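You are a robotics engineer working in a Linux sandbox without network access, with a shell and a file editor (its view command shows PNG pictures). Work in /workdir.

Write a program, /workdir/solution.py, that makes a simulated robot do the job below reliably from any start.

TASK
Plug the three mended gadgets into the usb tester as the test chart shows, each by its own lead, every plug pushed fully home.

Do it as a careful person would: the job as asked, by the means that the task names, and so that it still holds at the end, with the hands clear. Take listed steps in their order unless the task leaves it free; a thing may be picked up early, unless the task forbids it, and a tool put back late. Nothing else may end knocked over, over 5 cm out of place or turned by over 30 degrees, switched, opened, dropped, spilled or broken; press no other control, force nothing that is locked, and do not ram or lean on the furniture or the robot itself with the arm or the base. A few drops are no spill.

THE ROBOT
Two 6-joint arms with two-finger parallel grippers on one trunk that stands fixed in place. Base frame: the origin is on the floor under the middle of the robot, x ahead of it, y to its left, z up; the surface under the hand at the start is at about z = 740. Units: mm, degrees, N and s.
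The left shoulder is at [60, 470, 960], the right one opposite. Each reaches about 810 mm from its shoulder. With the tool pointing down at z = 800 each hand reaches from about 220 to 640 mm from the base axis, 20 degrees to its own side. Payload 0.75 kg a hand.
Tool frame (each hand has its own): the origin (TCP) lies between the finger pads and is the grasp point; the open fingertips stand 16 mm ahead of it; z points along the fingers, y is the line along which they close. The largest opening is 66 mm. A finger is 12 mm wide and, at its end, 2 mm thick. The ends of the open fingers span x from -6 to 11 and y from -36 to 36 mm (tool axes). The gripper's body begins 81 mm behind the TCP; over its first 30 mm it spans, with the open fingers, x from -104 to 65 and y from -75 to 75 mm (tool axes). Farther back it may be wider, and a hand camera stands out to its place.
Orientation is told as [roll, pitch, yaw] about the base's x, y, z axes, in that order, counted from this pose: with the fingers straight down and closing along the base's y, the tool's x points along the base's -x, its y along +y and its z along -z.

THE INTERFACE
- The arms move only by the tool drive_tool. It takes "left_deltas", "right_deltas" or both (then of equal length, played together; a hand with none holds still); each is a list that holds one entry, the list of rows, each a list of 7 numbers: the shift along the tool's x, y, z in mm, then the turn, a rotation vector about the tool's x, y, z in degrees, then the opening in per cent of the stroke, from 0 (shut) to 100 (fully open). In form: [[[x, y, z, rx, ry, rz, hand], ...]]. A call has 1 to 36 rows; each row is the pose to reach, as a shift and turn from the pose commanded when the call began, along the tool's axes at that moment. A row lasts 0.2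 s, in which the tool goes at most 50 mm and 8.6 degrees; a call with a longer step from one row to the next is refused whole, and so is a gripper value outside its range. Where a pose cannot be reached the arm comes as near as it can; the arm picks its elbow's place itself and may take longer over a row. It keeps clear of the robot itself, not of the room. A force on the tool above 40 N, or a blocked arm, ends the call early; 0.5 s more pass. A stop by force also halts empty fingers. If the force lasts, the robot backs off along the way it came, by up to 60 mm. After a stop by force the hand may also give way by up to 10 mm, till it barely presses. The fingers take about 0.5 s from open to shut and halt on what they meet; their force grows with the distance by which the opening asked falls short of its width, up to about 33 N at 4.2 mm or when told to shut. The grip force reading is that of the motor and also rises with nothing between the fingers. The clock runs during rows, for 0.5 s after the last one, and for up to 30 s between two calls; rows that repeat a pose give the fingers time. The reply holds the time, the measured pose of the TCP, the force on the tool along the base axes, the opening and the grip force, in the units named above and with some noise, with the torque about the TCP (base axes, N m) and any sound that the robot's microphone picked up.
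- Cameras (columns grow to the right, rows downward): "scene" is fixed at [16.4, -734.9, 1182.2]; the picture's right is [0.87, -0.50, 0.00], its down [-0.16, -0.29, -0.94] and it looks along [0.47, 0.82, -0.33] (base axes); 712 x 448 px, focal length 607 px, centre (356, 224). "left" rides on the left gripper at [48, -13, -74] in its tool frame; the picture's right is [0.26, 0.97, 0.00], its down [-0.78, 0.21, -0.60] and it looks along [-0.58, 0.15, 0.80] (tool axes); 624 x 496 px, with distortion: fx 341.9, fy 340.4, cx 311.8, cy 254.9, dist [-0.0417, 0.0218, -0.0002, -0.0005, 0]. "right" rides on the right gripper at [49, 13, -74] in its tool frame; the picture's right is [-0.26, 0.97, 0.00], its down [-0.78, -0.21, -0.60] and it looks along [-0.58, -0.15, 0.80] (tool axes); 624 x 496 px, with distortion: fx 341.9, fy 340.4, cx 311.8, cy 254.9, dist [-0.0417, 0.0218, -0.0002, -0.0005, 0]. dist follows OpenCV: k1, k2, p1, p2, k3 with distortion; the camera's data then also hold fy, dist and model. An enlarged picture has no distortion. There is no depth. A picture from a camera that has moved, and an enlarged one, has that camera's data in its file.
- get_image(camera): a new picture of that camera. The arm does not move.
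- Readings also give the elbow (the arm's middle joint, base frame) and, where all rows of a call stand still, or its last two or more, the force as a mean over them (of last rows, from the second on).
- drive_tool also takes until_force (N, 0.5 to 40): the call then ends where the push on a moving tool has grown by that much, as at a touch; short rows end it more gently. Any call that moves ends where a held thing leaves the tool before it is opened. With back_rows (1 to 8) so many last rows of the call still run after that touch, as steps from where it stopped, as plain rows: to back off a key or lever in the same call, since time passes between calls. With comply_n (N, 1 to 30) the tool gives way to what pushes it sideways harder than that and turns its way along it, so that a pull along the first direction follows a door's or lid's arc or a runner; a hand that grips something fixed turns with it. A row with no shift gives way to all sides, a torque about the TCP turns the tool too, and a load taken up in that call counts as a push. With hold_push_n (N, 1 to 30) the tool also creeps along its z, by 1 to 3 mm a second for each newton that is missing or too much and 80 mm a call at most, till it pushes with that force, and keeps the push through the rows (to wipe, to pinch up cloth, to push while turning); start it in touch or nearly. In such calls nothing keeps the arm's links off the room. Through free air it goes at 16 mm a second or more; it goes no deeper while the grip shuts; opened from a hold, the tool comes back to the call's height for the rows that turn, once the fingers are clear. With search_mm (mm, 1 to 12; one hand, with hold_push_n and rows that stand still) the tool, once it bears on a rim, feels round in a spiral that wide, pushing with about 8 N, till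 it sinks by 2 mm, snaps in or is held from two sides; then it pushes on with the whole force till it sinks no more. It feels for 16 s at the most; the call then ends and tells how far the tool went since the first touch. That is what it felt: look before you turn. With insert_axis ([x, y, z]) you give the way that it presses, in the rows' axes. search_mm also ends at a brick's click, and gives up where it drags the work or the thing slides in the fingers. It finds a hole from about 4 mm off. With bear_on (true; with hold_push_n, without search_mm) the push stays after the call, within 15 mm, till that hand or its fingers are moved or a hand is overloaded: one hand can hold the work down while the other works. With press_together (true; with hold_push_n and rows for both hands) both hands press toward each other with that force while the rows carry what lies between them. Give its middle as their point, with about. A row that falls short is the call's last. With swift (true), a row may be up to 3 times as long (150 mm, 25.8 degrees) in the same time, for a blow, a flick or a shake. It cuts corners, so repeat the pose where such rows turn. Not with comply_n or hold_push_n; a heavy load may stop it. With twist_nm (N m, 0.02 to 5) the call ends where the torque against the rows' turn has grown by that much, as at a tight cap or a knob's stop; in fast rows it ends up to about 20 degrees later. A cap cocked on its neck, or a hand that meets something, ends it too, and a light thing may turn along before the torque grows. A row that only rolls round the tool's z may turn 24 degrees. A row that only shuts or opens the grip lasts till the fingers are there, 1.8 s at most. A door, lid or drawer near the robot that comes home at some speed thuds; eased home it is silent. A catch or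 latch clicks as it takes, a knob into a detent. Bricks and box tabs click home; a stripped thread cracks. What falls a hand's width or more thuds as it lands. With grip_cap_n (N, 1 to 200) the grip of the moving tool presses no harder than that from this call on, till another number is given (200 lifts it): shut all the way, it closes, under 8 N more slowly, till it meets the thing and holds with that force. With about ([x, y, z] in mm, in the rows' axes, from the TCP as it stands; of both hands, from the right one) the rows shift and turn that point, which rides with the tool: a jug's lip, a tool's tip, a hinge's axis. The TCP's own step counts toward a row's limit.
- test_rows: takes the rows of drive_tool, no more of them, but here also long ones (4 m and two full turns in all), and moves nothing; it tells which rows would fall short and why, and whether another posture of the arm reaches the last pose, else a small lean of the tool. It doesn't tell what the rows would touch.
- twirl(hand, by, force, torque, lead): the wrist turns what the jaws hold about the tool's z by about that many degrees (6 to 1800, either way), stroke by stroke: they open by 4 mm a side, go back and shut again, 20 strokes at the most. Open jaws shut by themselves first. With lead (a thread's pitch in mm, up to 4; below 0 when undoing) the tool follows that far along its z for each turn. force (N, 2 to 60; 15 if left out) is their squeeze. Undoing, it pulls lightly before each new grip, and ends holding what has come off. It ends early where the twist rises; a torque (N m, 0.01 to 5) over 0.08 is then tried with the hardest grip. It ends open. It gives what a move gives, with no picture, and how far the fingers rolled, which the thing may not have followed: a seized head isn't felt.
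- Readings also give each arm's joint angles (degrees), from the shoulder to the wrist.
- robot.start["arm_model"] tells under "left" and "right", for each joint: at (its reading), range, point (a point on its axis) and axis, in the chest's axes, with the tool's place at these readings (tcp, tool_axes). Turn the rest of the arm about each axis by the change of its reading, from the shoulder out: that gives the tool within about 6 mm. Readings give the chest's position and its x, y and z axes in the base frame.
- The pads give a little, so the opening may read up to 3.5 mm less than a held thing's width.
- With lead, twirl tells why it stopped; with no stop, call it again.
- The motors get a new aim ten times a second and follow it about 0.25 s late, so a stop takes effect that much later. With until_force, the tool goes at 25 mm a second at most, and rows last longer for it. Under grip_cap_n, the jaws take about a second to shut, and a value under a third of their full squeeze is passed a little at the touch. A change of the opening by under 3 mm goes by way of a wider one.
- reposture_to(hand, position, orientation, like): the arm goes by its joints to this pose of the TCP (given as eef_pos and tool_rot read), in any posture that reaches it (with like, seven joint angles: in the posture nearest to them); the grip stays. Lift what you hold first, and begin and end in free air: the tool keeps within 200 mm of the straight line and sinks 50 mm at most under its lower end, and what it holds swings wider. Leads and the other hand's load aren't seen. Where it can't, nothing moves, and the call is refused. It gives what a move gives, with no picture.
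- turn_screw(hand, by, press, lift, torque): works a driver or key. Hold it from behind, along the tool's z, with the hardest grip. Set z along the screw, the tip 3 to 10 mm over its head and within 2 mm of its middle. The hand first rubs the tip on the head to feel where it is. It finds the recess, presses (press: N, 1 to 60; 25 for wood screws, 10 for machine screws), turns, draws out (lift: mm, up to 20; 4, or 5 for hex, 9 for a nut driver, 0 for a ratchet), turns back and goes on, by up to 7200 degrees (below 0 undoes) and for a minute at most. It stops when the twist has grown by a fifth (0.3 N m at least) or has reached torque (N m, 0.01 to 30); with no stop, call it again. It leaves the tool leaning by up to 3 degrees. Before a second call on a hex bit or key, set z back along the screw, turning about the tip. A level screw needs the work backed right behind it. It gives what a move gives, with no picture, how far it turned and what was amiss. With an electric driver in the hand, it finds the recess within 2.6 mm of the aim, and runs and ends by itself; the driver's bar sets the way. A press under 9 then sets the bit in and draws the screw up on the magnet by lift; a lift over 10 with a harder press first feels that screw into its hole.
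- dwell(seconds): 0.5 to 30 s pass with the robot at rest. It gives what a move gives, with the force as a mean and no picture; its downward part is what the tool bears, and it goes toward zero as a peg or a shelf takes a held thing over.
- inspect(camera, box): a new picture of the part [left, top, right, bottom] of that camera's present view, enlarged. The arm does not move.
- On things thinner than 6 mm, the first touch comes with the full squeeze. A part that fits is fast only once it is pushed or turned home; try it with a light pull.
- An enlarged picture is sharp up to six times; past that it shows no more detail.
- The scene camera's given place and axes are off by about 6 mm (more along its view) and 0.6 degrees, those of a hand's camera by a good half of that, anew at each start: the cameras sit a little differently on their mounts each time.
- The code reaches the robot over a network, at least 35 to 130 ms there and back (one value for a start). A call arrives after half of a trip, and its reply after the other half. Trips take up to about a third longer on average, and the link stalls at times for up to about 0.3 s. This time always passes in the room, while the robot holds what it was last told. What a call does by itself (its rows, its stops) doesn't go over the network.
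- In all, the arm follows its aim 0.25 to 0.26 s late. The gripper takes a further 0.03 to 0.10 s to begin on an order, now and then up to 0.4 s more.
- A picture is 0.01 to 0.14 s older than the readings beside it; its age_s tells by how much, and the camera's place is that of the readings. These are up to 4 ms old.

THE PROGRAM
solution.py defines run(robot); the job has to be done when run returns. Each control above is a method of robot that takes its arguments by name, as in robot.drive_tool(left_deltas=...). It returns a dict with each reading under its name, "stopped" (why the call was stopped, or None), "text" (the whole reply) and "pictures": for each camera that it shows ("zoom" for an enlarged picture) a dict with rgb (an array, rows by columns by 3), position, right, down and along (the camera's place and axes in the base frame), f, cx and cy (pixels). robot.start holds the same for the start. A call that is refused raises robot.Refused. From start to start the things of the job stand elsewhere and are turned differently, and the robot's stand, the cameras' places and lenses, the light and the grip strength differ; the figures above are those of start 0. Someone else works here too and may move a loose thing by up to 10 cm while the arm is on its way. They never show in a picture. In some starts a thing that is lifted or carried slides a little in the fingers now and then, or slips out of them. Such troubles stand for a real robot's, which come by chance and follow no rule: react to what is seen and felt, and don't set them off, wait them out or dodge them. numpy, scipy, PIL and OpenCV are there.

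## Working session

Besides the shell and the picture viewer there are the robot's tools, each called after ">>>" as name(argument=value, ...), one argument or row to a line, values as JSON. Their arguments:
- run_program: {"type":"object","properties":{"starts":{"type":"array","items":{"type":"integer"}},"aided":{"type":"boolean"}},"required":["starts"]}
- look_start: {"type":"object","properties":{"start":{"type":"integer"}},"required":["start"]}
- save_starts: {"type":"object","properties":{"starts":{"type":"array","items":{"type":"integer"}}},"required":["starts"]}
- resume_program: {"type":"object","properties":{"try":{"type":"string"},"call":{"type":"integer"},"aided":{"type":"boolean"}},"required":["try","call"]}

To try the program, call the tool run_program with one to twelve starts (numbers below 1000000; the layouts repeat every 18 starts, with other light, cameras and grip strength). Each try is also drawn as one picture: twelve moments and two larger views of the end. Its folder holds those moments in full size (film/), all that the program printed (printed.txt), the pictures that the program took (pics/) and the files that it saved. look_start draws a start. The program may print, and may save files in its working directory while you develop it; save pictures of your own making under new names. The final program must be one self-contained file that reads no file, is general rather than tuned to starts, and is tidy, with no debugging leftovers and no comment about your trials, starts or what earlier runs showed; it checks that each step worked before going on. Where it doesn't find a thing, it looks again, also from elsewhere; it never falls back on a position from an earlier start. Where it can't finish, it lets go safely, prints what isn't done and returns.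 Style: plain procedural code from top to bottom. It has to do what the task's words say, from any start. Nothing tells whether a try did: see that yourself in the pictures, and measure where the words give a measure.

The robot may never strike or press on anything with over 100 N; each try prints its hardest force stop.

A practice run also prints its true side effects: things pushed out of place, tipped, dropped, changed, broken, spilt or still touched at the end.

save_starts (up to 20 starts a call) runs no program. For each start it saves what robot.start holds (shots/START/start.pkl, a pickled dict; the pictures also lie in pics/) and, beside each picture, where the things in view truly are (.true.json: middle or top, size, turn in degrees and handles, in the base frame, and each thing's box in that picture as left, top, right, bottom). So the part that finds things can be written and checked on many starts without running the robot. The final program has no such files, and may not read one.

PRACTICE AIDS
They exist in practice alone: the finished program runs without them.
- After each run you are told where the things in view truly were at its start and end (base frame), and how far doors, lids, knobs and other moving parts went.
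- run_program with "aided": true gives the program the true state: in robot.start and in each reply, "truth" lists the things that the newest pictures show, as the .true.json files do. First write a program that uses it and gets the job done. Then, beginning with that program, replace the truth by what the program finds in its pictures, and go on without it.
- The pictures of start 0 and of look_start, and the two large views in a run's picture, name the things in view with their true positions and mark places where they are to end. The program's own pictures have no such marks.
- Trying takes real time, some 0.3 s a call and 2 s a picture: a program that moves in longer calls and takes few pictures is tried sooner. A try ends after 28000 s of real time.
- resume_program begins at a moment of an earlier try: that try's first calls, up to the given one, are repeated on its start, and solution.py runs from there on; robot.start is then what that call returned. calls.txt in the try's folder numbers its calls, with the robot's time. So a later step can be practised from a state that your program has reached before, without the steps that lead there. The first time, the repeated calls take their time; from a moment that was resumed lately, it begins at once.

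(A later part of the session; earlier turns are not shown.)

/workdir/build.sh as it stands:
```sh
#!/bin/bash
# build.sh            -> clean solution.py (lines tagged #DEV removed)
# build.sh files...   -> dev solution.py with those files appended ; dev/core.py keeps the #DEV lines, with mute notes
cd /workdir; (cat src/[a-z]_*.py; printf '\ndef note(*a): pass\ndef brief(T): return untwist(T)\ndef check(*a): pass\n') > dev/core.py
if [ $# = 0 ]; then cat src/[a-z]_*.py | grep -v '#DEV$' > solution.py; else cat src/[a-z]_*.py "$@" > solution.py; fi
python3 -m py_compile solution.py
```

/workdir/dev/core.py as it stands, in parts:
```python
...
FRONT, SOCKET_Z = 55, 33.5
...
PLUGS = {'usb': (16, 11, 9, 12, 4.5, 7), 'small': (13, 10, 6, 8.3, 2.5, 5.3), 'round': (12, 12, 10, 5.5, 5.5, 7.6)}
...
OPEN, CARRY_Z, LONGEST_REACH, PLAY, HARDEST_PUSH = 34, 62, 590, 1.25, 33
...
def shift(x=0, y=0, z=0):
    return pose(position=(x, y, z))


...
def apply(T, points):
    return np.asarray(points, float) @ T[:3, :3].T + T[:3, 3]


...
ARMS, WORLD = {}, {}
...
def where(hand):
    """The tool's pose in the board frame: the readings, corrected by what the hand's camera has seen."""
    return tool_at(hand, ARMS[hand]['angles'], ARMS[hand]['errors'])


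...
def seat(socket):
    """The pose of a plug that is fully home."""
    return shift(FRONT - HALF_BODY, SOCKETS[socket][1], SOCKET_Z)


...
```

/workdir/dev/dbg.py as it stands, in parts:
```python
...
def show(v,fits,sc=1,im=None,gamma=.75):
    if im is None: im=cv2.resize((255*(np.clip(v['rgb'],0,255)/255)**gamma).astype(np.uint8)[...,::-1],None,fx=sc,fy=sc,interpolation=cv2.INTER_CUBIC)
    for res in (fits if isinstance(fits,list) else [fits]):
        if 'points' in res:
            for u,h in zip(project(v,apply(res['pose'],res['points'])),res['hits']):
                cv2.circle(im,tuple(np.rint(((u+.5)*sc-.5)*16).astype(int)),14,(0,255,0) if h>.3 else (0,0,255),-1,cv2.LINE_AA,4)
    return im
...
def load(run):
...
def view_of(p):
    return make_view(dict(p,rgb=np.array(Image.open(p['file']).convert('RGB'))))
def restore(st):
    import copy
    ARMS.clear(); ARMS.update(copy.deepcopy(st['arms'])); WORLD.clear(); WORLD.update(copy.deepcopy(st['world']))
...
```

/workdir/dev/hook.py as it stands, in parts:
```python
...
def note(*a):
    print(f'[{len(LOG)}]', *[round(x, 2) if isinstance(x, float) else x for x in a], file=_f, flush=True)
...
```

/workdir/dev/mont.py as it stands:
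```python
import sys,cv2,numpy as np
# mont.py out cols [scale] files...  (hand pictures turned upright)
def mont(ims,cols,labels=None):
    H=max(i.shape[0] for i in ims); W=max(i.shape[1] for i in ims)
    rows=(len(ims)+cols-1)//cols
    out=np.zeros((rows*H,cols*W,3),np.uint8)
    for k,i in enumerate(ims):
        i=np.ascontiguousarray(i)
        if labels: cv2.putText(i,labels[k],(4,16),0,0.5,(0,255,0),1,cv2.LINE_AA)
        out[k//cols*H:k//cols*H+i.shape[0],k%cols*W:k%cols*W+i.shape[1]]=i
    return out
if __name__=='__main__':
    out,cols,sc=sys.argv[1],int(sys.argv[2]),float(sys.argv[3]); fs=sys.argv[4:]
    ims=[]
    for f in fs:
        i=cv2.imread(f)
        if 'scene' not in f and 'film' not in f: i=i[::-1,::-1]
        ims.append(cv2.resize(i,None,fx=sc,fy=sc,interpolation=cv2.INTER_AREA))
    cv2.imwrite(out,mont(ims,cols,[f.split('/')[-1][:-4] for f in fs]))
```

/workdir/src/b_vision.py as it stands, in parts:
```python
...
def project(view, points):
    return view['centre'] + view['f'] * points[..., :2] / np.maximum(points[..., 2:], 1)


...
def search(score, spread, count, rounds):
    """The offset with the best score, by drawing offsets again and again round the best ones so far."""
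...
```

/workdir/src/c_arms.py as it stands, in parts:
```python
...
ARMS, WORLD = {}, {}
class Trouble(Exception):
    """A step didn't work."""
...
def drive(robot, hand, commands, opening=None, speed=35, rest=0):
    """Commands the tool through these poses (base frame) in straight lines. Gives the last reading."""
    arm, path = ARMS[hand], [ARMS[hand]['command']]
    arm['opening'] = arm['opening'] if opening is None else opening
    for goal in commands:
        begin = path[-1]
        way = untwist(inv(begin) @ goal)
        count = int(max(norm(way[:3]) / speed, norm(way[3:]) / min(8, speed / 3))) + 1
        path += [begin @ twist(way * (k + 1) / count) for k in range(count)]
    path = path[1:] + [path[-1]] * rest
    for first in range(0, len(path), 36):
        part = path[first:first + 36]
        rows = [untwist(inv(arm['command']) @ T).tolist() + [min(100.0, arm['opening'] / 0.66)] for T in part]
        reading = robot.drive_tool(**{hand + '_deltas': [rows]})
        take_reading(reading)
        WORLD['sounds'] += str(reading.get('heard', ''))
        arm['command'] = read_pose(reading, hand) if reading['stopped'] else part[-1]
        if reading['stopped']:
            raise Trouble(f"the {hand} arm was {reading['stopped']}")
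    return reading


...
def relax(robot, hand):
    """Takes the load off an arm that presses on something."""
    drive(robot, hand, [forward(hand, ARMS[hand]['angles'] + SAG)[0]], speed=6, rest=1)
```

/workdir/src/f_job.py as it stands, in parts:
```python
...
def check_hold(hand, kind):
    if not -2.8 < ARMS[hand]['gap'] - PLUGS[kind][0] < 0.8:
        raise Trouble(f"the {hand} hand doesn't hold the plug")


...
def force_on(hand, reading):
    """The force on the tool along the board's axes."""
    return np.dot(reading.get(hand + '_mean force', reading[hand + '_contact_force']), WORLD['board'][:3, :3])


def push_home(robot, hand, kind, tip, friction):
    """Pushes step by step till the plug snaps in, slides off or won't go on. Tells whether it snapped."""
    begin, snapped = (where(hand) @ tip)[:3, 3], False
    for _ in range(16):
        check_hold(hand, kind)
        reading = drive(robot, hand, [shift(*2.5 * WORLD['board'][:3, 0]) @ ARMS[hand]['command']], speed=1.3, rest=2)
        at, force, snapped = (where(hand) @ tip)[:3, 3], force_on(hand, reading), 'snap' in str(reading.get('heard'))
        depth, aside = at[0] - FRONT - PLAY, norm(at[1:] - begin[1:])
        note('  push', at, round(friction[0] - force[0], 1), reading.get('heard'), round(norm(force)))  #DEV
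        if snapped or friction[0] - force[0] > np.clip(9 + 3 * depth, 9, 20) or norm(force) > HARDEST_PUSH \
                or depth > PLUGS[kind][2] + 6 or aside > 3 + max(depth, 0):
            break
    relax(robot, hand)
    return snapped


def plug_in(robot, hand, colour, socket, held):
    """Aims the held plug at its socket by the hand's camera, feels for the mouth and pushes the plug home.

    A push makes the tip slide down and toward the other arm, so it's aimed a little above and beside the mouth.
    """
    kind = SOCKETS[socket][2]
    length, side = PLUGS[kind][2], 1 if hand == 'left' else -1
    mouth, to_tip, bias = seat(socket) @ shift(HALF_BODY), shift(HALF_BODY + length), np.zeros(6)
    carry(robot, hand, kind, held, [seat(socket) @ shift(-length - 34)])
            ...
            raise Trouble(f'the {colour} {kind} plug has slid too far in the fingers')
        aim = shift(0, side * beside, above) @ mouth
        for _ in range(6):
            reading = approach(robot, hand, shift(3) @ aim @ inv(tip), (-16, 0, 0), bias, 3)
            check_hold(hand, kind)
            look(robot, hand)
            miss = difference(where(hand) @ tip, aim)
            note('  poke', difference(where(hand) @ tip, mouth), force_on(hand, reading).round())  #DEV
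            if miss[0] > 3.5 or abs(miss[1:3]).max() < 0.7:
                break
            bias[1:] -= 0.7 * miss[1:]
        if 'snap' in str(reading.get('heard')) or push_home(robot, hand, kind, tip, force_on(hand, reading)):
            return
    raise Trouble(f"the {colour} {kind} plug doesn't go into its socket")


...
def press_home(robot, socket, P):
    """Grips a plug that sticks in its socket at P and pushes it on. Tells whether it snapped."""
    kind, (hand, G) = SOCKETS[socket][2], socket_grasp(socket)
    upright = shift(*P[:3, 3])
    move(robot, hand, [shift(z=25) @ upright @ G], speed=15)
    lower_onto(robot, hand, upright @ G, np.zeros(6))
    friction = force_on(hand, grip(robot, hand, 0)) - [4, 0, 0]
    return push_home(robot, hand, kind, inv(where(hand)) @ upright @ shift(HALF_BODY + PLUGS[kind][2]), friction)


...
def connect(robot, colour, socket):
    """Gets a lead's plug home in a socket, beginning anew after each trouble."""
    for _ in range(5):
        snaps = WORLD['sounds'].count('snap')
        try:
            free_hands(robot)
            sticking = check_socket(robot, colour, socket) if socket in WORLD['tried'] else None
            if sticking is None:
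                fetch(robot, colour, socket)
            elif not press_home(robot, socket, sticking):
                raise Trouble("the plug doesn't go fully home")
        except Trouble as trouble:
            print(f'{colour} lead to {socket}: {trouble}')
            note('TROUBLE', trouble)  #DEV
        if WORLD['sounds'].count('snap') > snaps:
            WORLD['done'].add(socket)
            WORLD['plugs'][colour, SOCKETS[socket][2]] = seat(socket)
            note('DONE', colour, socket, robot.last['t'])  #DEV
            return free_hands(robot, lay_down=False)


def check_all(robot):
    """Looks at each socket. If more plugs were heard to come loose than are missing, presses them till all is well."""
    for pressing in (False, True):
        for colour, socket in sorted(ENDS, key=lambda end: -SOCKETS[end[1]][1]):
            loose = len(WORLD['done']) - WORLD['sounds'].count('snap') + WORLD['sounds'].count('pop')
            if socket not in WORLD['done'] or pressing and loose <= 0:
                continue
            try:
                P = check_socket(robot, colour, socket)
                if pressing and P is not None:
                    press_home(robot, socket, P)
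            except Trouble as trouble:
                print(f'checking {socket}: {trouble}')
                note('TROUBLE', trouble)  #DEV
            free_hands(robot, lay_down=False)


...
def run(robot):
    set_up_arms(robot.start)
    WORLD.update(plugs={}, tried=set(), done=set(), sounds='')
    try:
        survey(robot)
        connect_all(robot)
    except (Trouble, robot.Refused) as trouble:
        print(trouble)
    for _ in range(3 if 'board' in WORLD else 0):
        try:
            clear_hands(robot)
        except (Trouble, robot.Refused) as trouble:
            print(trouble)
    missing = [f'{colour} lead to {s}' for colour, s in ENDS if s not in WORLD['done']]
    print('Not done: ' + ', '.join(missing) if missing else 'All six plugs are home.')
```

>>> run_program(
  starts=[37,38,39,40,41,42],
  aided=true,
)

```text
start 37: the program ran to its end; ended at 584 s after 251 calls; force stops 0; side effects: none; picture: runs/013_start37/film.png
truly, at the start (base frame, mm): white lead middle [317.0, 24.0, 754.0]; white small plug middle [319.0, 219.0, 757.0], turned -1.0 degrees; white usb plug middle [315.0, -173.0, 757.0], turned 179.0 degrees; orange lead middle [366.0, -7.0, 754.0]; orange usb plug middle [368.0, 205.0, 757.0], turned -1.0 degrees; orange small plug middle [364.0, -217.0, 757.0], turned 179.0 degrees; black lead middle [416.0, 13.0, 754.0]; black usb plug middle [419.0, 209.0, 757.0], turned -1.0 degrees; black round plug middle [415.0, -184.0, 758.0], turned 179.0 degrees; pocket bug zapper middle [545.0, -104.0, 804.0], turned -91.0 degrees; brown work board middle [451.0, 2.0, 752.0], turned -91.0 degrees; usb tester middle [547.0, 63.0, 787.0], turned -91.0 degrees; wooden night light middle [544.0, 229.0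, 806.0], turned -91.0 degrees; blue battery pack middle [544.0, -225.0, 778.0], turned -91.0 degrees; folded blue shirt middle [391.0, -425.0, 771.0], turned -89.0 degrees; folded blue shirt middle [390.0, -433.0, 750.0], turned -91.0 degrees
truly, at the end (base frame, mm): white lead middle [393.0, 179.0, 769.0]; white small plug middle [495.0, 229.0, 786.0], turned -91.0 degrees; white usb plug middle [494.0, 114.0, 786.0], turned -90.0 degrees; orange lead middle [398.0, -99.0, 768.0]; orange usb plug middle [494.0, 10.0, 786.0], turned -90.0 degrees; black lead middle [398.0, -21.0, 769.0]; black usb plug middle [494.0, 62.0, 786.0], turned -91.0 degrees; black round plug middle [493.0, -103.0, 786.0], turned -90.0 degrees; folded blue shirt middle [391.0, -425.0, 771.0], turned -89.0 degrees; folded blue shirt middle [390.0, -433.0, 750.0], turned -91.0 degrees; green football shirt middle [502.0, 417.0, 776.0]; white wash tub middle [500.0, 415.0, 775.0], turned -90.0 degrees; wooden night light middle [546.0, 229.0, 806.0], turned -91.0 degrees; blue battery pack middle [546.0, -225.0, 778.0], turned -91.0 degrees; pocket bug zapper middle [547.0, -104.0, 804.0], turned -91.0 degrees; red football shirt middle [668.0, -417.0, 776.0]
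All six plugs are home.

start 38: the program ran to its end; ended at 809 s after 315 calls; force stops 0; side effects: none; picture: runs/013_start38/film.png
truly, at the start (base frame, mm): white lead middle [274.0, -38.0, 754.0]; white small plug middle [273.0, 158.0, 757.0], turned 0.0 degrees; white usb plug middle [276.0, -234.0, 757.0], turned -180.0 degrees; orange lead middle [324.0, -67.0, 754.0]; orange usb plug middle [323.0, 144.0, 757.0], turned 0.0 degrees; orange small plug middle [326.0, -277.0, 757.0], turned -180.0 degrees; black lead middle [374.0, -47.0, 754.0]; black usb plug middle [373.0, 150.0, 757.0], turned 0.0 degrees; black round plug middle [376.0, -244.0, 758.0], turned -180.0 degrees; wooden night light middle [498.0, 172.0, 806.0], turned -90.0 degrees; usb tester middle [504.0, 6.0, 787.0], turned -90.0 degrees; brown work board middle [410.0, -57.0, 752.0], turned -90.0 degrees; pocket bug zapper middle [505.0, -161.0, 804.0], turned -90.0 degrees; green football shirt middle [452.0, 367.0, 776.0]; blue battery pack middle [506.0, -282.0, 778.0], turned -90.0 degrees; white wash tub middle [450.0, 365.0, 775.0], turned -90.0 degrees
truly, at the end (base frame, mm): white lead middle [348.0, 123.0, 768.0]; white small plug middle [448.0, 173.0, 785.0], turned -94.0 degrees; white usb plug middle [451.0, 58.0, 786.0], turned -90.0 degrees; orange lead middle [361.0, -154.0, 769.0]; orange usb plug middle [452.0, -45.0, 786.0], turned -89.0 degrees; orange small plug middle [451.0, -282.0, 785.0], turned -90.0 degrees; black lead middle [355.0, -81.0, 768.0]; black usb plug middle [452.0, 6.0, 786.0], turned -90.0 degrees; black round plug middle [453.0, -161.0, 786.0], turned -90.0 degrees; folded blue shirt middle [341.0, -475.0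, 771.0], turned -89.0 degrees; folded blue shirt middle [340.0, -483.0, 750.0], turned -91.0 degrees; green football shirt middle [452.0, 367.0, 776.0]; white wash tub middle [450.0, 365.0, 775.0], turned -90.0 degrees; blue battery pack middle [508.0, -281.0, 778.0], turned -90.0 degrees; pocket bug zapper middle [507.0, -160.0, 804.0], turned -90.0 degrees; wooden night light middle [500.0, 172.0, 806.0], turned -90.0 degrees
orange lead to port C: the orange usb plug has slid too far in the fingers
All six plugs are home.

start 39: the program ran to its end; ended at 683 s after 275 calls; force stops 0; side effects: none; picture: runs/013_start39/film.png
truly, at the start (base frame, mm): white lead middle [314.0, -30.0, 754.0]; white small plug middle [317.0, 165.0, 757.0], turned -1.0 degrees; white usb plug middle [311.0, -227.0, 757.0], turned 179.0 degrees; orange lead middle [363.0, -61.0, 754.0]; orange usb plug middle [366.0, 150.0, 757.0], turned -1.0 degrees; orange small plug middle [361.0, -271.0, 757.0], turned 179.0 degrees; black lead middle [413.0, -42.0, 754.0]; black usb plug middle [416.0, 155.0, 757.0], turned -1.0 degrees; black round plug middle [411.0, -239.0, 758.0], turned 179.0 degrees; wooden night light middle [542.0, 174.0, 806.0], turned -91.0 degrees; pocket bug zapper middle [542.0, -159.0, 804.0], turned -91.0 degrees; blue battery pack middle [541.0, -280.0, 778.0], turned -91.0 degrees; usb tester middle [544.0, 8.0, 787.0], turned -91.0 degrees; brown work board middle [449.0, -52.0, 752.0], turned -91.0 degrees; folded blue shirt middle [391.0, -475.0, 771.0], turned -89.0 degrees; folded blue shirt middle [390.0, -483.0, 750.0], turned -91.0 degrees
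truly, at the end (base frame, mm): white lead middle [391.0, 125.0, 769.0]; white small plug middle [493.0, 174.0, 786.0], turned -91.0 degrees; white usb plug middle [492.0, 60.0, 786.0], turned -91.0 degrees; orange lead middle [394.0, -157.0, 768.0]; orange usb plug middle [491.0, -43.0, 787.0], turned -90.0 degrees; orange small plug middle [486.0, -279.0, 785.0], turned -91.0 degrees; black lead middle [396.0, -69.0, 768.0]; black usb plug middle [492.0, 9.0, 786.0], turned -91.0 degrees; black round plug middle [489.0, -158.0, 786.0], turned -91.0 degrees; folded blue shirt middle [391.0, -475.0, 771.0], turned -89.0 degrees; folded blue shirt middle [390.0, -483.0, 750.0], turned -91.0 degrees; white wash tub middle [500.0, 365.0, 775.0], turned -90.0 degrees; blue battery pack middle [542.0, -280.0, 778.0], turned -91.0 degrees; wooden night light middle [544.0, 174.0, 806.0], turned -91.0 degrees; pocket bug zapper middle [544.0, -159.0, 804.0], turned -91.0 degrees; red football shirt middle [668.0, -467.0, 776.0]
All six plugs are home.

start 40: the program ran to its end; ended at 622 s after 270 calls; force stops 0; side effects: none; picture: runs/013_start40/film.png
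truly, at the start (base frame, mm): white lead middle [289.0, -133.0, 754.0]; white small plug middle [293.0, 63.0, 757.0], turned -1.0 degrees; white usb plug middle [285.0, -329.0, 757.0], turned 179.0 degrees; orange lead middle [338.0, -164.0, 754.0]; orange usb plug middle [343.0, 48.0, 757.0], turned -1.0 degrees; orange small plug middle [335.0, -374.0, 757.0], turned 179.0 degrees; black lead middle [388.0, -144.0, 754.0]; black usb plug middle [393.0, 52.0, 757.0], turned -1.0 degrees; black round plug middle [385.0, -341.0, 758.0], turned 179.0 degrees; folded blue shirt middle [391.0, -575.0, 771.0], turned -89.0 degrees; blue battery pack middle [514.0, -383.0, 778.0], turned -91.0 degrees; brown work board middle [424.0, -155.0, 752.0], turned -91.0 degrees; wooden night light middle [518.0, 71.0, 806.0], turned -91.0 degrees; usb tester middle [520.0, -95.0, 787.0], turned -91.0 degrees; pocket bug zapper middle [517.0, -262.0, 804.0], turned -91.0 degrees; red football shirt middle [668.0, -568.0, 776.0]
truly, at the end (base frame, mm): white lead middle [367.0, 23.0, 769.0]; white small plug middle [469.0, 71.0, 786.0], turned -91.0 degrees; white usb plug middle [468.0, -41.0, 786.0], turned -91.0 degrees; orange lead middle [366.0, -259.0, 766.0]; orange usb plug middle [464.0, -145.0, 785.0], turned -90.0 degrees; orange small plug middle [459.0, -382.0, 785.0], turned -92.0 degrees; black lead middle [374.0, -167.0, 767.0]; black usb plug middle [467.0, -92.0, 786.0], turned -93.0 degrees; black round plug middle [464.0, -261.0, 786.0], turned -91.0 degrees; folded blue shirt middle [391.0, -575.0, 771.0], turned -89.0 degrees; blue battery pack middle [516.0, -383.0, 778.0], turned -91.0 degrees; folded blue shirt middle [390.0, -583.0, 750.0],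 turned -91.0 degrees; pocket bug zapper middle [518.0, -262.0, 804.0], turned -91.0 degrees; green football shirt middle [502.0, 267.0, 776.0]; white wash tub middle [500.0, 265.0, 775.0], turned -90.0 degrees; brown work board middle [425.0, -155.0, 752.0], turned -91.0 degrees
All six plugs are home.

start 41: the program ran to its end; ended at 828 s after 310 calls; force stops 0; side effects: none; picture: runs/013_start41/film.png
truly, at the start (base frame, mm): white lead middle [347.0, -77.0, 754.0]; white small plug middle [355.0, 118.0, 757.0], turned -2.0 degrees; white usb plug middle [340.0, -273.0, 757.0], turned 178.0 degrees; orange lead middle [396.0, -109.0, 754.0]; orange usb plug middle [404.0, 102.0, 757.0], turned -2.0 degrees; orange small plug middle [388.0, -319.0, 757.0], turned 178.0 degrees; black lead middle [446.0, -91.0, 754.0]; black usb plug middle [454.0, 105.0, 757.0], turned -2.0 degrees; black round plug middle [440.0, -287.0, 758.0], turned 178.0 degrees; pocket bug zapper middle [573.0, -211.0, 804.0], turned -92.0 degrees; brown work board middle [482.0, -102.0, 752.0], turned -92.0 degrees; blue battery pack middle [568.0, -332.0, 778.0], turned -92.0 degrees; usb tester middle [579.0, -44.0, 787.0], turned -92.0 degrees; wooden night light middle [580.0, 122.0, 806.0], turned -92.0 degrees; folded blue shirt middle [441.0, -525.0, 771.0], turned -89.0 degrees; folded blue shirt middle [440.0, -533.0, 750.0], turned -91.0 degrees
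truly, at the end (base frame, mm): white lead middle [428.0, 77.0, 768.0]; white small plug middle [531.0, 124.0, 786.0], turned -92.0 degrees; white usb plug middle [528.0, 10.0, 786.0], turned -92.0 degrees; orange lead middle [426.0, -200.0, 768.0]; orange usb plug middle [524.0, -93.0, 787.0], turned -92.0 degrees; orange small plug middle [514.0, -329.0, 785.0], turned -93.0 degrees; black lead middle [429.0, -120.0, 766.0]; black usb plug middle [526.0, -41.0, 786.0], turned -92.0 degrees; black round plug middle [520.0, -208.0, 786.0], turned -92.0 degrees; folded blue shirt middle [441.0, -525.0, 771.0], turned -89.0 degrees; folded blue shirt middle [440.0, -533.0, 750.0], turned -91.0 degrees; green football shirt middle [552.0, 317.0, 776.0]; white wash tub middle [550.0, 315.0, 775.0], turned -90.0 degrees; blue battery pack middle [570.0, -331.0, 778.0], turned -92.0 degrees; pocket bug zapper middle [575.0, -210.0, 804.0], turned -92.0 degrees; brown work board middle [483.0, -102.0, 752.0], turned -92.0 degrees
All six plugs are home.

start 42: the program ran to its end; ended at 680 s after 298 calls; force stops 0; side effects: none; picture: runs/013_start42/film.png
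truly, at the start (base frame, mm): white lead middle [293.0, -38.0, 754.0]; white small plug middle [289.0, 158.0, 757.0], turned 1.0 degrees; white usb plug middle [298.0, -234.0, 757.0], turned -179.0 degrees; orange lead middle [343.0, -67.0, 754.0]; orange usb plug middle [339.0, 145.0, 757.0], turned 1.0 degrees; orange small plug middle [349.0, -277.0, 757.0], turned -179.0 degrees; black lead middle [393.0, -45.0, 754.0]; black usb plug middle [389.0, 151.0, 757.0], turned 1.0 degrees; black round plug middle [398.0, -242.0, 758.0], turned -179.0 degrees; wooden night light middle [513.0, 176.0, 806.0], turned -89.0 degrees; usb tester middle [522.0, 10.0, 787.0], turned -89.0 degrees; brown work board middle [429.0, -54.0, 752.0], turned -89.0 degrees; pocket bug zapper middle [526.0, -157.0, 804.0], turned -89.0 degrees; blue battery pack middle [529.0, -278.0, 778.0], turned -89.0 degrees; green football shirt middle [502.0, 367.0, 776.0]; white wash tub middle [500.0, 365.0, 775.0], turned -90.0 degrees
truly, at the end (base frame, mm): white lead middle [365.0, 123.0, 769.0]; white small plug middle [464.0, 175.0, 785.0], turned -93.0 degrees; white usb plug middle [468.0, 59.0, 786.0], turned -88.0 degrees; orange lead middle [379.0, -158.0, 768.0]; orange usb plug middle [471.0, -44.0, 786.0], turned -88.0 degrees; orange small plug middle [475.0, -279.0, 785.0], turned -89.0 degrees; black lead middle [375.0, -79.0, 767.0]; black usb plug middle [469.0, 8.0, 785.0], turned -88.0 degrees; black round plug middle [474.0, -158.0, 786.0], turned -89.0 degrees; folded blue shirt middle [391.0, -475.0, 771.0], turned -89.0 degrees; folded blue shirt middle [390.0, -483.0, 750.0], turned -91.0 degrees; green football shirt middle [502.0, 367.0, 776.0]; white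 wash tub middle [500.0, 365.0, 775.0], turned -90.0 degrees; blue battery pack middle [531.0, -278.0, 778.0], turned -89.0 degrees; wooden night light middle [515.0, 175.0, 806.0], turned -89.0 degrees; pocket bug zapper middle [528.0, -157.0, 804.0], turned -89.0 degrees
All six plugs are home.
```

```bash
cd /workdir; for s in 37 38 39 40 41 42; do echo == $s; grep "PULLED\|TEXT\|TROUBLE\|FAILED\|MISS\|WIDE\|in socket\|END" runs/013_start$s/log.txt | cut -c1-130 | awk '/in socket/{printf "%s ", $0; next}{print ""; print}' | sed 's/  */ /g' | cut -c1-900; done; cat runs/013*/log.txt | grep "  look " | awk '{print $NF}' | sort -n | awk '{a[NR]=$1}END{print NR, a[int(NR*.5)], a[int(NR*.9)], a[int(NR*.99)], a[NR]}'
```

```text
== 37

[72] TEXT None pop

[74] PULLED 2 1 10 [ -3.85 63.95 43.34 1.02 -27.61 -0.71]
[190] in socket night light 0.9 [-0.54 -0.84 0.07 -0.2 -0.33 0.11] [192] in socket port A 0.87 [-0.78 -1.7 0.18 -0.34 -0.27 -0.09] [194] in socket port B 0.26 [-7.28 -0.47 -2.23 0.03 -6.09 -0.98] [197] in socket port C 0.86 [-0.13 -0.73 0.21 -0.25 -0.43 0.08] [200] in socket zapper 0.47 [ 2.59 0.01 -1.22 0.2 -6.05 -0.03] [202] in socket battery 0.88 [0.51 0.71 0.07 0.17 0.02 0.24] [205] in socket port B 0.28 [-7.27 0.01 -2.24 0.35 -6.03 2.22] [239] in socket night light 0.9 [-0.71 -0.72 0.1 -0.18 -0.47 -0.2 ] [241] in socket port A 0.85 [-0.9 -1.56 0.2 0.07 -0.37 0.46] [243] in socket port B 0.62 [ 2.87 -1.15 -1.08 -0.19 -6.05 -0.78] [245] in socket port C 0.88 [-0.47 -0.77 0.23 -0.29 -0.61 0.14] [248] in socket zapper 0.48 [-0.33 0.27 -0.09 -0.2 -0.16 -0.25] [250] in socket battery 0.87 [ 0.34 0.69 0.08 0.17 -0.07 0. ] 
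[251] END 583.6 1128.79 167.47
== 38

[72] TEXT None pop

[73] PULLED 2 0 13 [ 17.22 65.23 43.57 2.32 -27.76 -1.9 ]

[147] TROUBLE the orange usb plug has slid too far in the fingers
[152] in socket port C 0.0 False [256] in socket night light 0.92 [-1.86 -0.1 0.08 -0.11 -0.48 -2.44] [258] in socket port A 0.87 [-0.03 -0.34 0.15 -0.2 -0.2 -0.13] [260] in socket port B 0.28 [ -7.75 4.52 -2.3 0.01 -6.02 -16.17] [264] in socket port C 0.84 [-0.29 0.88 0.18 0.19 -0.65 -0.12] [266] in socket zapper 0.47 [ 0.32 0.37 -1.5 -0.09 -5.86 0.83] [268] in socket battery 0.87 [-1.24 0.44 0.14 0.2 -0.21 -0.17] [271] in socket port B 0.29 [-9.48 5.45 -0.03 -0.04 0.07 -9.78] [303] in socket night light 0.9 [-2.15 0.52 0.1 -0.1 -0.55 -4.45] [305] in socket port A 0.87 [-0.41 -0.31 0.2 -0.2 -0.52 -0.16] [307] in socket port B 0.61 [ 0.44 -0.08 0.02 -0.19 -0.09 -0.09] [310] in socket port C 0.83 [-0.26 0.75 0.17 0.21 -0.65 0.09] [312] in socket zapper 0.5 [ 2.51 0.06 -1.24 -0.21 -6.04 -0.47] [314] in socket battery 0.87 [-0.99 0.41 0.1 0.17 -0.07 0.04] 
[315] END 808.5 1502.11 260.99
== 39

[133] TEXT None pop

[134] PULLED 4 0 11 [ 22.42 5.79 45.12 -2.37 -29.09 0.96]
[213] in socket night light 0.89 [-0.39 -0.89 0.11 -0.21 -0.44 -0.1 ] [215] in socket port A 0.8 [-1.26 -1.71 0.24 -0.3 -0.54 -0.39] [217] in socket port B 0.62 [-0.73 -0.43 -1.44 -0.15 -6.2 -1.65] [220] in socket port C 0.23 [-4.92 0.14 0.01 0.01 0.1 2.21] [223] in socket zapper 0.44 [ 1.75 -0.15 -1.32 -0.19 -5.99 -0.08] [226] in socket battery 0.85 [ 0.86 0.01 -1.39 0.24 -5.56 -0.35] [228] in socket port C 0.2 [-5.23 0.07 0.01 -0. 0.01 2.9 ] [262] in socket night light 0.9 [-0.59 -0.71 0.13 -0.22 -0.47 -0.03] [264] in socket port A 0.82 [-0.97 -1.01 0.25 -0.29 -0.64 -0.25] [266] in socket port B 0.6 [ 2.42 -0.16 -1.08 -0.6 -6.28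 -1.24] [269] in socket port C 0.88 [0.83 0.29 0.1 0.22 0.13 0.68] [271] in socket zapper 0.43 [ 1.75 -0.25 -1.33 -0.2 -6.04 -0.18] [274] in socket battery 0.88 [-0.63 0.14 0.07 0.13 -0. -0.66] 
[275] END 683.1 1271.54 204.7
== 40

[132] TEXT None pop

[133] PULLED 4 0 12 [ 23.44 6.32 44.87 -2.85 -28.14 1.93]
[210] in socket night light 0.88 [-0.56 -1.38 0. -0.02 -0.19 0.83] [213] in socket port A 0.83 [-0.15 0.43 0.07 0.1 -0.24 1.03] [215] in socket port B 0.55 [-0.51 1.57 -0.04 -0.02 0.04 -2.05] [217] in socket port C 0.2 [-8.22 3.67 -0.01 -0.07 -0.03 -8.36] [220] in socket zapper 0.48 [-0.41 -0.1 -0.07 -0.24 -0.24 -0.34] [222] in socket battery 0.86 [-1.3 0.04 0. -0.01 0.1 -0.94] [224] in socket port C 0.18 [-8.44 0.28 0.01 0.04 -0.16 1.2 ] [258] in socket night light 0.89 [-0.49 -1.24 -0.01 -0.02 -0.11 0.82] [261] in socket port A 0.82 [-0.18 0.72 0.07 0.1 -0.2 -0.23] [263] in socket port B 0.63 [ 1.61 1.18 -1.25 -0.34 -5.96 -1.71] [265] in socket port C 0.86 [-1.21 1. -1.62 0.11 -5.36 1.29] [267] in socket zapper 0.48 [ 0.9 -0.35 -1.46 -0.23 -5.74 0.41] [269] in socket battery 0.87 [-1.36 0.07 0.01 -0.02 0.04 -0.91] 
[270] END 622.1 1181.33 153.25
== 41

[171] TEXT None pop

[173] PULLED 4 1 10 [ -4.96 1.66 41.59 -2.8 -29.16 0.65]
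[249] in socket night light 0.9 [-0.46 -1.16 0.04 -0.08 -0.13 0.18] [251] in socket port A 0.87 [-1.31 -1.06 0.23 0.05 -0.62 0.71] [254] in socket port B 0.66 [ 0.96 0.09 -1.27 0.29 -6.05 0.37] [256] in socket port C 0.0 False [259] in socket zapper 0.43 [ 2.14 -0.08 -1.25 -0.18 -5.88 -0.73] [262] in socket battery 0.84 [-0.16 0.58 0.11 0.24 -0.09 -0.05] [264] in socket port C 0.0 False [297] in socket night light 0.9 [-0.56 -1.02 0.04 -0.11 -0.14 0.04] [299] in socket port A 0.86 [-0.95 -0.47 0.21 -0.27 -0.78 -0.24] [302] in socket port B 0.61 [ 1.95 0.29 -1.17 -0.06 -6.06 0.22] [304] in socket port C 0.85 [0.5 0.8 0.16 0.3 0.03 0.78] [306] in socket zapper 0.44 [ 2.17 -0.12 -1.28 -0.15 -5.94 -0.89] [309] in socket battery 0.84 [-0.08 0.64 0.11 0.22 -0.05 -0.36] 
[310] END 828.2 1552.95 286.24
== 42

[217] TEXT None pop

[219] PULLED 6 1 12 [-10.15 113.25 44.31 1.37 -27.86 -0.47]
[223] in socket night light 0.89 [-2.22 -0.21 0.04 -0.04 -0.28 -2.33] [225] in socket port A 0.0 False [228] in socket port B 0.64 [ 1.2 -0.46 -1.31 -0.25 -5.64 0.04] [231] in socket port C 0.88 [-0.6 -0.05 0.06 0.16 -0.1 1.05] [233] in socket zapper 0.44 [ 2.28 0.2 -1.27 -0.21 -5.93 -0.2 ] [236] in socket battery 0.88 [-0.01 0.26 0.06 0.12 0.02 -0.54] [239] in socket port A 0.0 False [285] in socket night light 0.87 [ 0.08 0.39 -1.51 -0.25 -5.41 -4.82] [287] in socket port A 0.87 [-0.33 -1.4 0.1 -0.17 -0.06 0.13] [289] in socket port B 0.67 [-3.15 -0.99 0.01 -0.09 0.34 0.31] [292] in socket port C 0.88 [-0.14 -0.35 0.04 0.1 -0.06 0.58] [294] in socket zapper 0.44 [ 2.3 0.22 -1.26 -0.21 -5.97 -0.31] [297] in socket battery 0.87 [ 0.17 0.27 0.03 0.15 0.18 -0.52] 
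[298] END 679.9 1255.41 149.22
437 0.6 3.3 5.4 10.7
```

```bash
cd /workdir && for s in 37 38 42 39; do echo == $s; awk '/standoff night/,/DONE white night/' runs/013_start$s/log.txt | grep -v "  look " | cut -c1-150; done; echo; grep -B14 "slid too far" runs/013_start38/log.txt | grep -v "  look " | cut -c1-170
cat > dev/x10.py <<'EOF'
from dbg import *
ims=[]
for a in sys.argv[2:]:
    run,n=a.split(':'); n=int(n); st,log=load(run); name,kw,r,s=log[n-1]; hand=kw['camera']; restore(log[n][3])
    v=view_of(r['pictures'][hand]); X=inv(where(hand)@ARMS[hand]['mount']); u=project(v,apply(X,seat(sys.argv[1])[:3,3]))
    im=show(v,[],gamma=.7); c=cv2.getRectSubPix(im,(150,150),tuple(map(float,u))); ims.append(cv2.resize(c,None,fx=3,fy=3,interpolation=cv2.INTER_CUBIC)[::-1,::-1])
cv2.imwrite('v/a.png',mont(ims,4))
EOF
python3 dev/x10.py 'night light' 013_start37:239 013_start38:256 013_start38:303 013_start42:285
```

```text
== 37
[147]   standoff night light mouth [-0.75 -0.21 -0.04] 0.98 bias [ 2.07  1.6  -0.05  0.22 -0.25 -0.03] tip [-15.98  -1.85  -0.71  -0.42   0.56   0.16]
[149]   poke [-0.11 -2.46 -1.92 -0.17  0.15 -0.02] [-9.  3.  3.]
[151]   poke [ 0.51  0.88  0.2  -0.23  0.13 -0.07] [-9.  4.  3.]
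[152]   push [ 55.19 228.16  34.23] 2.8 None 13
[153]   push [ 56.34 227.76  34.2 ] 4.6 None 16
[154]   push [ 58.77 227.49  34.24] 5.4 None 17
[155]   push [ 60.44 227.42  33.93] 7.4 snap 19
[156] DONE white night light 339.2
== 38
[198]   standoff night light mouth [-0.27 -0.01  0.02] 0.98 bias [ 1.42  0.92 -0.07  0.24 -0.37 -0.07] tip [-15.87  -1.02   0.47  -0.12   0.68   0.51]
[200]   poke [-0.25 -1.07  0.55  0.11  0.01 -0.23] [-8.  5.  3.]
[202]   poke [ 0.12  0.05  0.56 -0.19 -0.15 -0.14] [-8.  5.  4.]
[203]   push [ 55.96 227.97  33.48] 2.0 None 14
[204]   push [ 56.41 227.62  33.53] 3.4 None 15
[205]   push [ 57.24 227.58  33.58] 6.3 None 19
[206]   push [ 59.32 227.51  33.26] 6.0 snap 19
[207] DONE white night light 496.3
== 42
[144]   standoff night light mouth [-0.61 -0.13 -0.01] 0.98 bias [ 1.7  -0.1  -0.34  0.25 -0.33 -0.3 ] tip [-15.4    0.21  -0.35  -0.5    0.1    0.6 ]
[146]   poke [ 0.73 -1.3  -0.01  0.32  0.19 -0.01] [-9.  6.  4.]
[148]   poke [ 0.49 -1.12 -0.04 -0.29 -0.18 -0.32] [-7.  5.  3.]
[150]   poke [ 0.42 -0.12 -0.04  0.06  0.1  -0.05] [-8.  5.  2.]
[151]   push [ 54.73 227.81  33.44] 1.8 None 12
[152]   push [ 55.55 227.05  33.44] 4.1 None 15
[153]   push [ 55.98 226.9   33.41] 6.1 None 17
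[154]   push [ 56.64 226.8   33.57] 8.9 None 20
[155]   push [ 59.49 226.77  32.2 ] 8.5 snap 20
[156] DONE white night light 365.3
== 39
[151]   standoff night light mouth [-0.36 -0.17  0.02] 0.96 bias [ 2.7   0.62 -0.03  0.26 -0.5  -0.06] tip [-17.44  -1.17   0.52  -0.32   0.52   0.28]
[153]   poke [-0.14 -1.79  0.58  0.14 -0.1  -0.09] [-10.   6.   5.]
[155]   poke [ 0.14 -0.57  0.62 -0.14  0.29 -0.19] [-9.  5.  4.]
[157]   poke [ 0.25  0.35  0.6  -0.04 -0.12 -0.02] [-9.  5.  4.]
[158]   push [ 55.66 228.14  33.67] 2.0 None 14
[159]   push [ 57.19 227.62  33.61] 5.6 None 19
[160]   push [ 57.83 227.48  33.56] 7.6 None 21
[161]   push [ 60.81 227.47  33.56] 6.6 snap 20
[162] DONE white night light 355.8

[134]   poke [ 1.08  1.4   0.44  0.14 -0.07 -0.01] [-10. -10.   1.]
[136]   poke [ 1.12 -0.27  0.19 -0.11  0.13  0.07] [ -9. -10.   1.]
[137]   push [56.97 11.03 33.53] 1.9 None 16
[138]   push [57.09 11.25 33.47] 1.8 None 16
[139]   push [57.7 11.4 33.4] 5.2 None 20
[140]   push [58.29 11.59 33.17] 8.7 None 25
[141]   push [58.65 11.52 33.13] 10.8 None 28
[142]   push [59.05 11.27 33.27] 14.2 None 33
[143]   push [58.88 11.44 33.15] 17.4 None 38
[147]   held 14.7 0.29 slip [ 0.63 -0.41 -1.47 -0.34 -4.6  -0.12]
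[147]   standoff port C mouth [-0.27  0.79 -0.05] 0.98 bias [ 2.45 -0.06  4.34  0.45 -0.41 -0.11] tip [-15.2   -1.53  -0.54  -0.32  -4.51  -0.05]
[147] TROUBLE the orange usb plug has slid too far in the fingers
```

View /workdir/v/a.png

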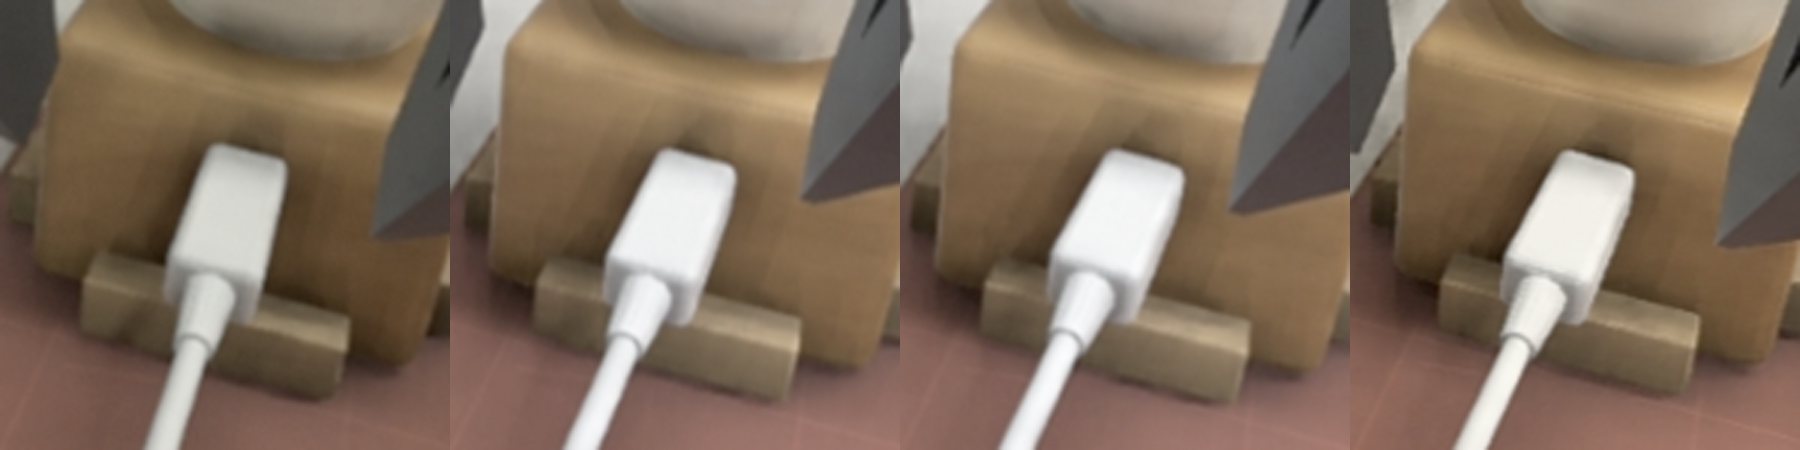

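```bash
cd /workdir && cat > dev/x11.py <<'EOF'
import re,glob,sys,numpy as np
from collections import defaultdict
np.set_printoptions(suppress=True,linewidth=220,precision=1)
L={'port':9,'night':6,'battery':6,'zapper':10}
R=defaultdict(list)
for pat in sys.argv[1:]:
  for f in sorted(glob.glob(f'runs/{pat}*/log.txt')):
    sock=None; prev=None
    for l in open(f):
        m=re.search(r'standoff (.*?) mouth \[ *(\S+)',l)
        if m: sock=m[1]; mx=float(m[2]); prev=None
        m=re.search(r'push \[ *(\S+) +(\S+) +(\S+) *\] (\S+) (\S+) (\d+)',l)
        if m:
            x,F,tot=float(m[1]),float(m[4]),int(m[6])
            if m[5]=='snap': R[sock].append((x-55-L[sock.split()[0]],F,tot,(prev or (np.nan,))[0]-55-L[sock.split()[0]]))
            prev=(x,F)
for k,v in R.items():
    v=np.array(v); print(k,len(v)); print('  snap depth',np.sort(v[:,0])); print('  last without',np.sort(v[:,3])[::-1][:8]); print('  F',np.percentile(v[:,1],[0,50,100]),'total',np.percentile(v[:,2],[0,50,90,100]))
EOF
python3 dev/x11.py 009 010 011 012 013
```

```text
zapper 20
  snap depth [-1.  -0.9 -0.9 -0.5 -0.4 -0.4 -0.3 -0.2 -0.2 -0.2 -0.1  0.1  0.2  0.2  0.2  0.2  0.3  0.4  1.4  1.4]
  last without [-2.  -2.2 -2.4 -2.7 -3.2 -3.2 -3.3 -3.3]
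  F [5.3 7.3 8.6] total [15. 18. 19. 19.]
port B 22
  snap depth [-1.3 -1.  -0.7 -0.6 -0.6 -0.4 -0.2 -0.   0.   0.   0.1  0.1  0.1  0.2  0.2  0.4  0.9  0.9  1.   1.1  3.5  5.9]
  last without [ 4.1  0.7 -1.1 -1.2 -1.6 -1.9 -1.9 -2.6]
  F [ 6.9 10.1 13.6] total [20. 26. 28. 35.]
battery 20
  snap depth [-2.4 -1.7 -1.6 -1.4 -1.2 -1.2 -1.2 -0.9 -0.8 -0.7 -0.5 -0.4 -0.3 -0.3  0.2  0.3  0.3  0.8  1.3  1.4]
  last without [-0.3 -1.6 -1.7 -2.2 -2.5 -2.9 -3.  -3. ]
  F [1.4 4.8 8.6] total [16.  17.  20.1 21. ]
port C 23
  snap depth [-3.5 -1.6 -1.5 -0.8 -0.6 -0.5 -0.5 -0.4 -0.4 -0.4 -0.3 -0.2 -0.2 -0.2  0.   0.   0.1  0.2  0.4  0.4  0.4  0.5  0.5]
  last without [-1.6 -2.  -2.2 -2.2 -2.3 -2.5 -2.8 -2.9]
  F [ 7.1  9.2 12.7] total [19.  25.  26.8 30. ]
night light 20
  snap depth [-2.  -1.7 -1.5 -1.5 -1.2 -1.1 -0.7 -0.7 -0.7 -0.6 -0.6 -0.6 -0.4 -0.3 -0.3 -0.2 -0.1 -0.  -0.   0.3]
  last without [-2.2 -2.5 -2.7 -2.8 -3.2 -3.2 -3.4 -3.4]
  F [ 5.5  7.3 10.4] total [18.  19.5 23.  25. ]
port A 20
  snap depth [-2.7 -2.  -2.  -1.9 -1.8 -1.8 -1.7 -1.4 -1.2 -1.1 -1.1 -0.9 -0.9 -0.7 -0.6 -0.6 -0.5 -0.5 -0.1 -0. ]
  last without [-2.  -2.8 -3.1 -3.4 -3.5 -3.9 -3.9 -4.2]
  F [ 7.7  9.7 13.5] total [20.  23.5 25.1 28. ]
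```

```bash
cd /workdir && python3 - <<'EOF'
def sub(p,old,new):
    s=open(p).read(); assert old in s,(p,old); open(p,'w').write(s.replace(old,new,1))
p='src/f_job.py'
s=open(p).read()
a=s.index('def push_home('); b=s.index('def plug_in(')
s=s[:a]+'''def push_on(robot, hand, kind, force):
    """Pushes one step farther toward the devices, a short one near the end. Gives the new force."""
    check_hold(hand, kind)
    step = WORLD['board'][:3, 0] * (1.3 if WORLD['snapped'] or norm(force) > HARDEST_PUSH - 5 else 2.5)
    return force_on(hand, drive(robot, hand, [shift(*step) @ ARMS[hand]['command']], speed=1.3, rest=2))


def push_home(robot, hand, kind, tip, friction):
    """Pushes till the plug slides off, won't go on or snaps in, and after a snap on to its stop."""
    begin, force = (where(hand) @ tip)[:3, 3], friction
    for _ in range(18):
        at = (where(hand) @ tip)[:3, 3]
        depth, aside = at[0] - FRONT - PLAY, norm(at[1:] - begin[1:])
        note('  push', at, round(friction[0] - force[0], 1), WORLD['snapped'] and 'snap', round(norm(force)))  #DEV
        if WORLD['snapped'] or friction[0] - force[0] > np.clip(9 + 3 * depth, 9, 20) or norm(force) > HARDEST_PUSH \\
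                or depth > PLUGS[kind][2] + 6 or aside > 3 + max(depth, 0):
            break
        force = push_on(robot, hand, kind, force)
    at_snap = force
    for _ in range(6):
        if WORLD['snapped'] and at_snap[0] - force[0] < 4 and norm(force) < HARDEST_PUSH:
            force = push_on(robot, hand, kind, force)
            note('  more', (where(hand) @ tip)[:3, 3], round(friction[0] - force[0], 1), round(norm(force)))  #DEV
    relax(robot, hand)


'''+s[b:]
open(p,'w').write(s)
sub(p,'''        if 'snap' in str(reading.get('heard')) or push_home(robot, hand, kind, tip, force_on(hand, reading)):
            return
''','''        push_home(robot, hand, kind, tip, force_on(hand, reading))
        if WORLD['snapped']:
            return
''')
sub(p,'''            if miss[0] > 3.5 or abs(miss[1:3]).max() < 0.7:''','''            if WORLD['snapped'] or miss[0] > 3.5 or abs(miss[1:3]).max() < 0.7:''')
sub(p,'''    """Grips a plug that sticks in its socket at P and pushes it on. Tells whether it snapped."""''','''    """Grips a plug that sticks in its socket at P and pushes it on."""''')
sub(p,'''    return push_home(robot, hand, kind, inv(where(hand))''','''    push_home(robot, hand, kind, inv(where(hand))''')
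sub(p,'''        snaps = WORLD['sounds'].count('snap')
        try:
''','''        WORLD['snapped'] = False
        try:
''')
sub(p,'''            elif not press_home(robot, socket, sticking):
                raise Trouble("the plug doesn't go fully home")
''','''            else:
                press_home(robot, socket, sticking)
''')
sub(p,'''        if WORLD['sounds'].count('snap') > snaps:''','''        if WORLD['snapped']:''')
sub(p,'''            loose = len(WORLD['done']) - WORLD['sounds'].count('snap') + WORLD['sounds'].count('pop')
            if socket not in WORLD['done'] or pressing and loose <= 0:
                continue
''','''            if socket not in WORLD['done'] or pressing and WORLD['latched'] >= len(WORLD['done']):
                continue
            WORLD['snapped'] = False
''')
sub(p,'''WORLD.update(plugs={}, tried=set(), done=set(), sounds='')''','''WORLD.update(plugs={}, tried=set(), done=set(), snapped=False, latched=0)''')
sub('src/c_arms.py','''        WORLD['sounds'] += str(reading.get('heard', ''))
''','''        heard = str(reading.get('heard'))
        WORLD['snapped'] |= 'snap' in heard
        WORLD['latched'] += heard.count('snap') - heard.count('pop')
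''')
sub('src/c_arms.py','''    """Commands the tool through these poses (base frame) in straight lines. Gives the last reading."""
''','''    """Commands the tool through these poses (base frame) in straight lines. Gives the last reading.

    It also listens: a plug snaps as it latches in its socket and pops as it comes loose.
    """
''')
EOF
grep -n "sounds" src/*.py; ./build.sh dev/hook.py; awk 'length>120 && !/#DEV$/ {print FILENAME": "FNR": "length}' src/*.py
python3 - <<'EOF'
import pickle
D=pickle.load(open('/workdir/runs/013_start38/log.pkl','rb'))
for name,kw,r,s in D['log'][::-1]:
    if r.get('truth'):
        print([t for t in r['truth'] if 'small plug' in t['name']][:1]); break
EOF
```

```text
[{'name': 'white small plug', 'centre': [448.0, 173.0, 785.0], 'size': [13.0, 10.0, 44.0], 'yaw': -94.0, 'tilt': 91, 'foot_top_z': [780.0, 791.0]}]
```

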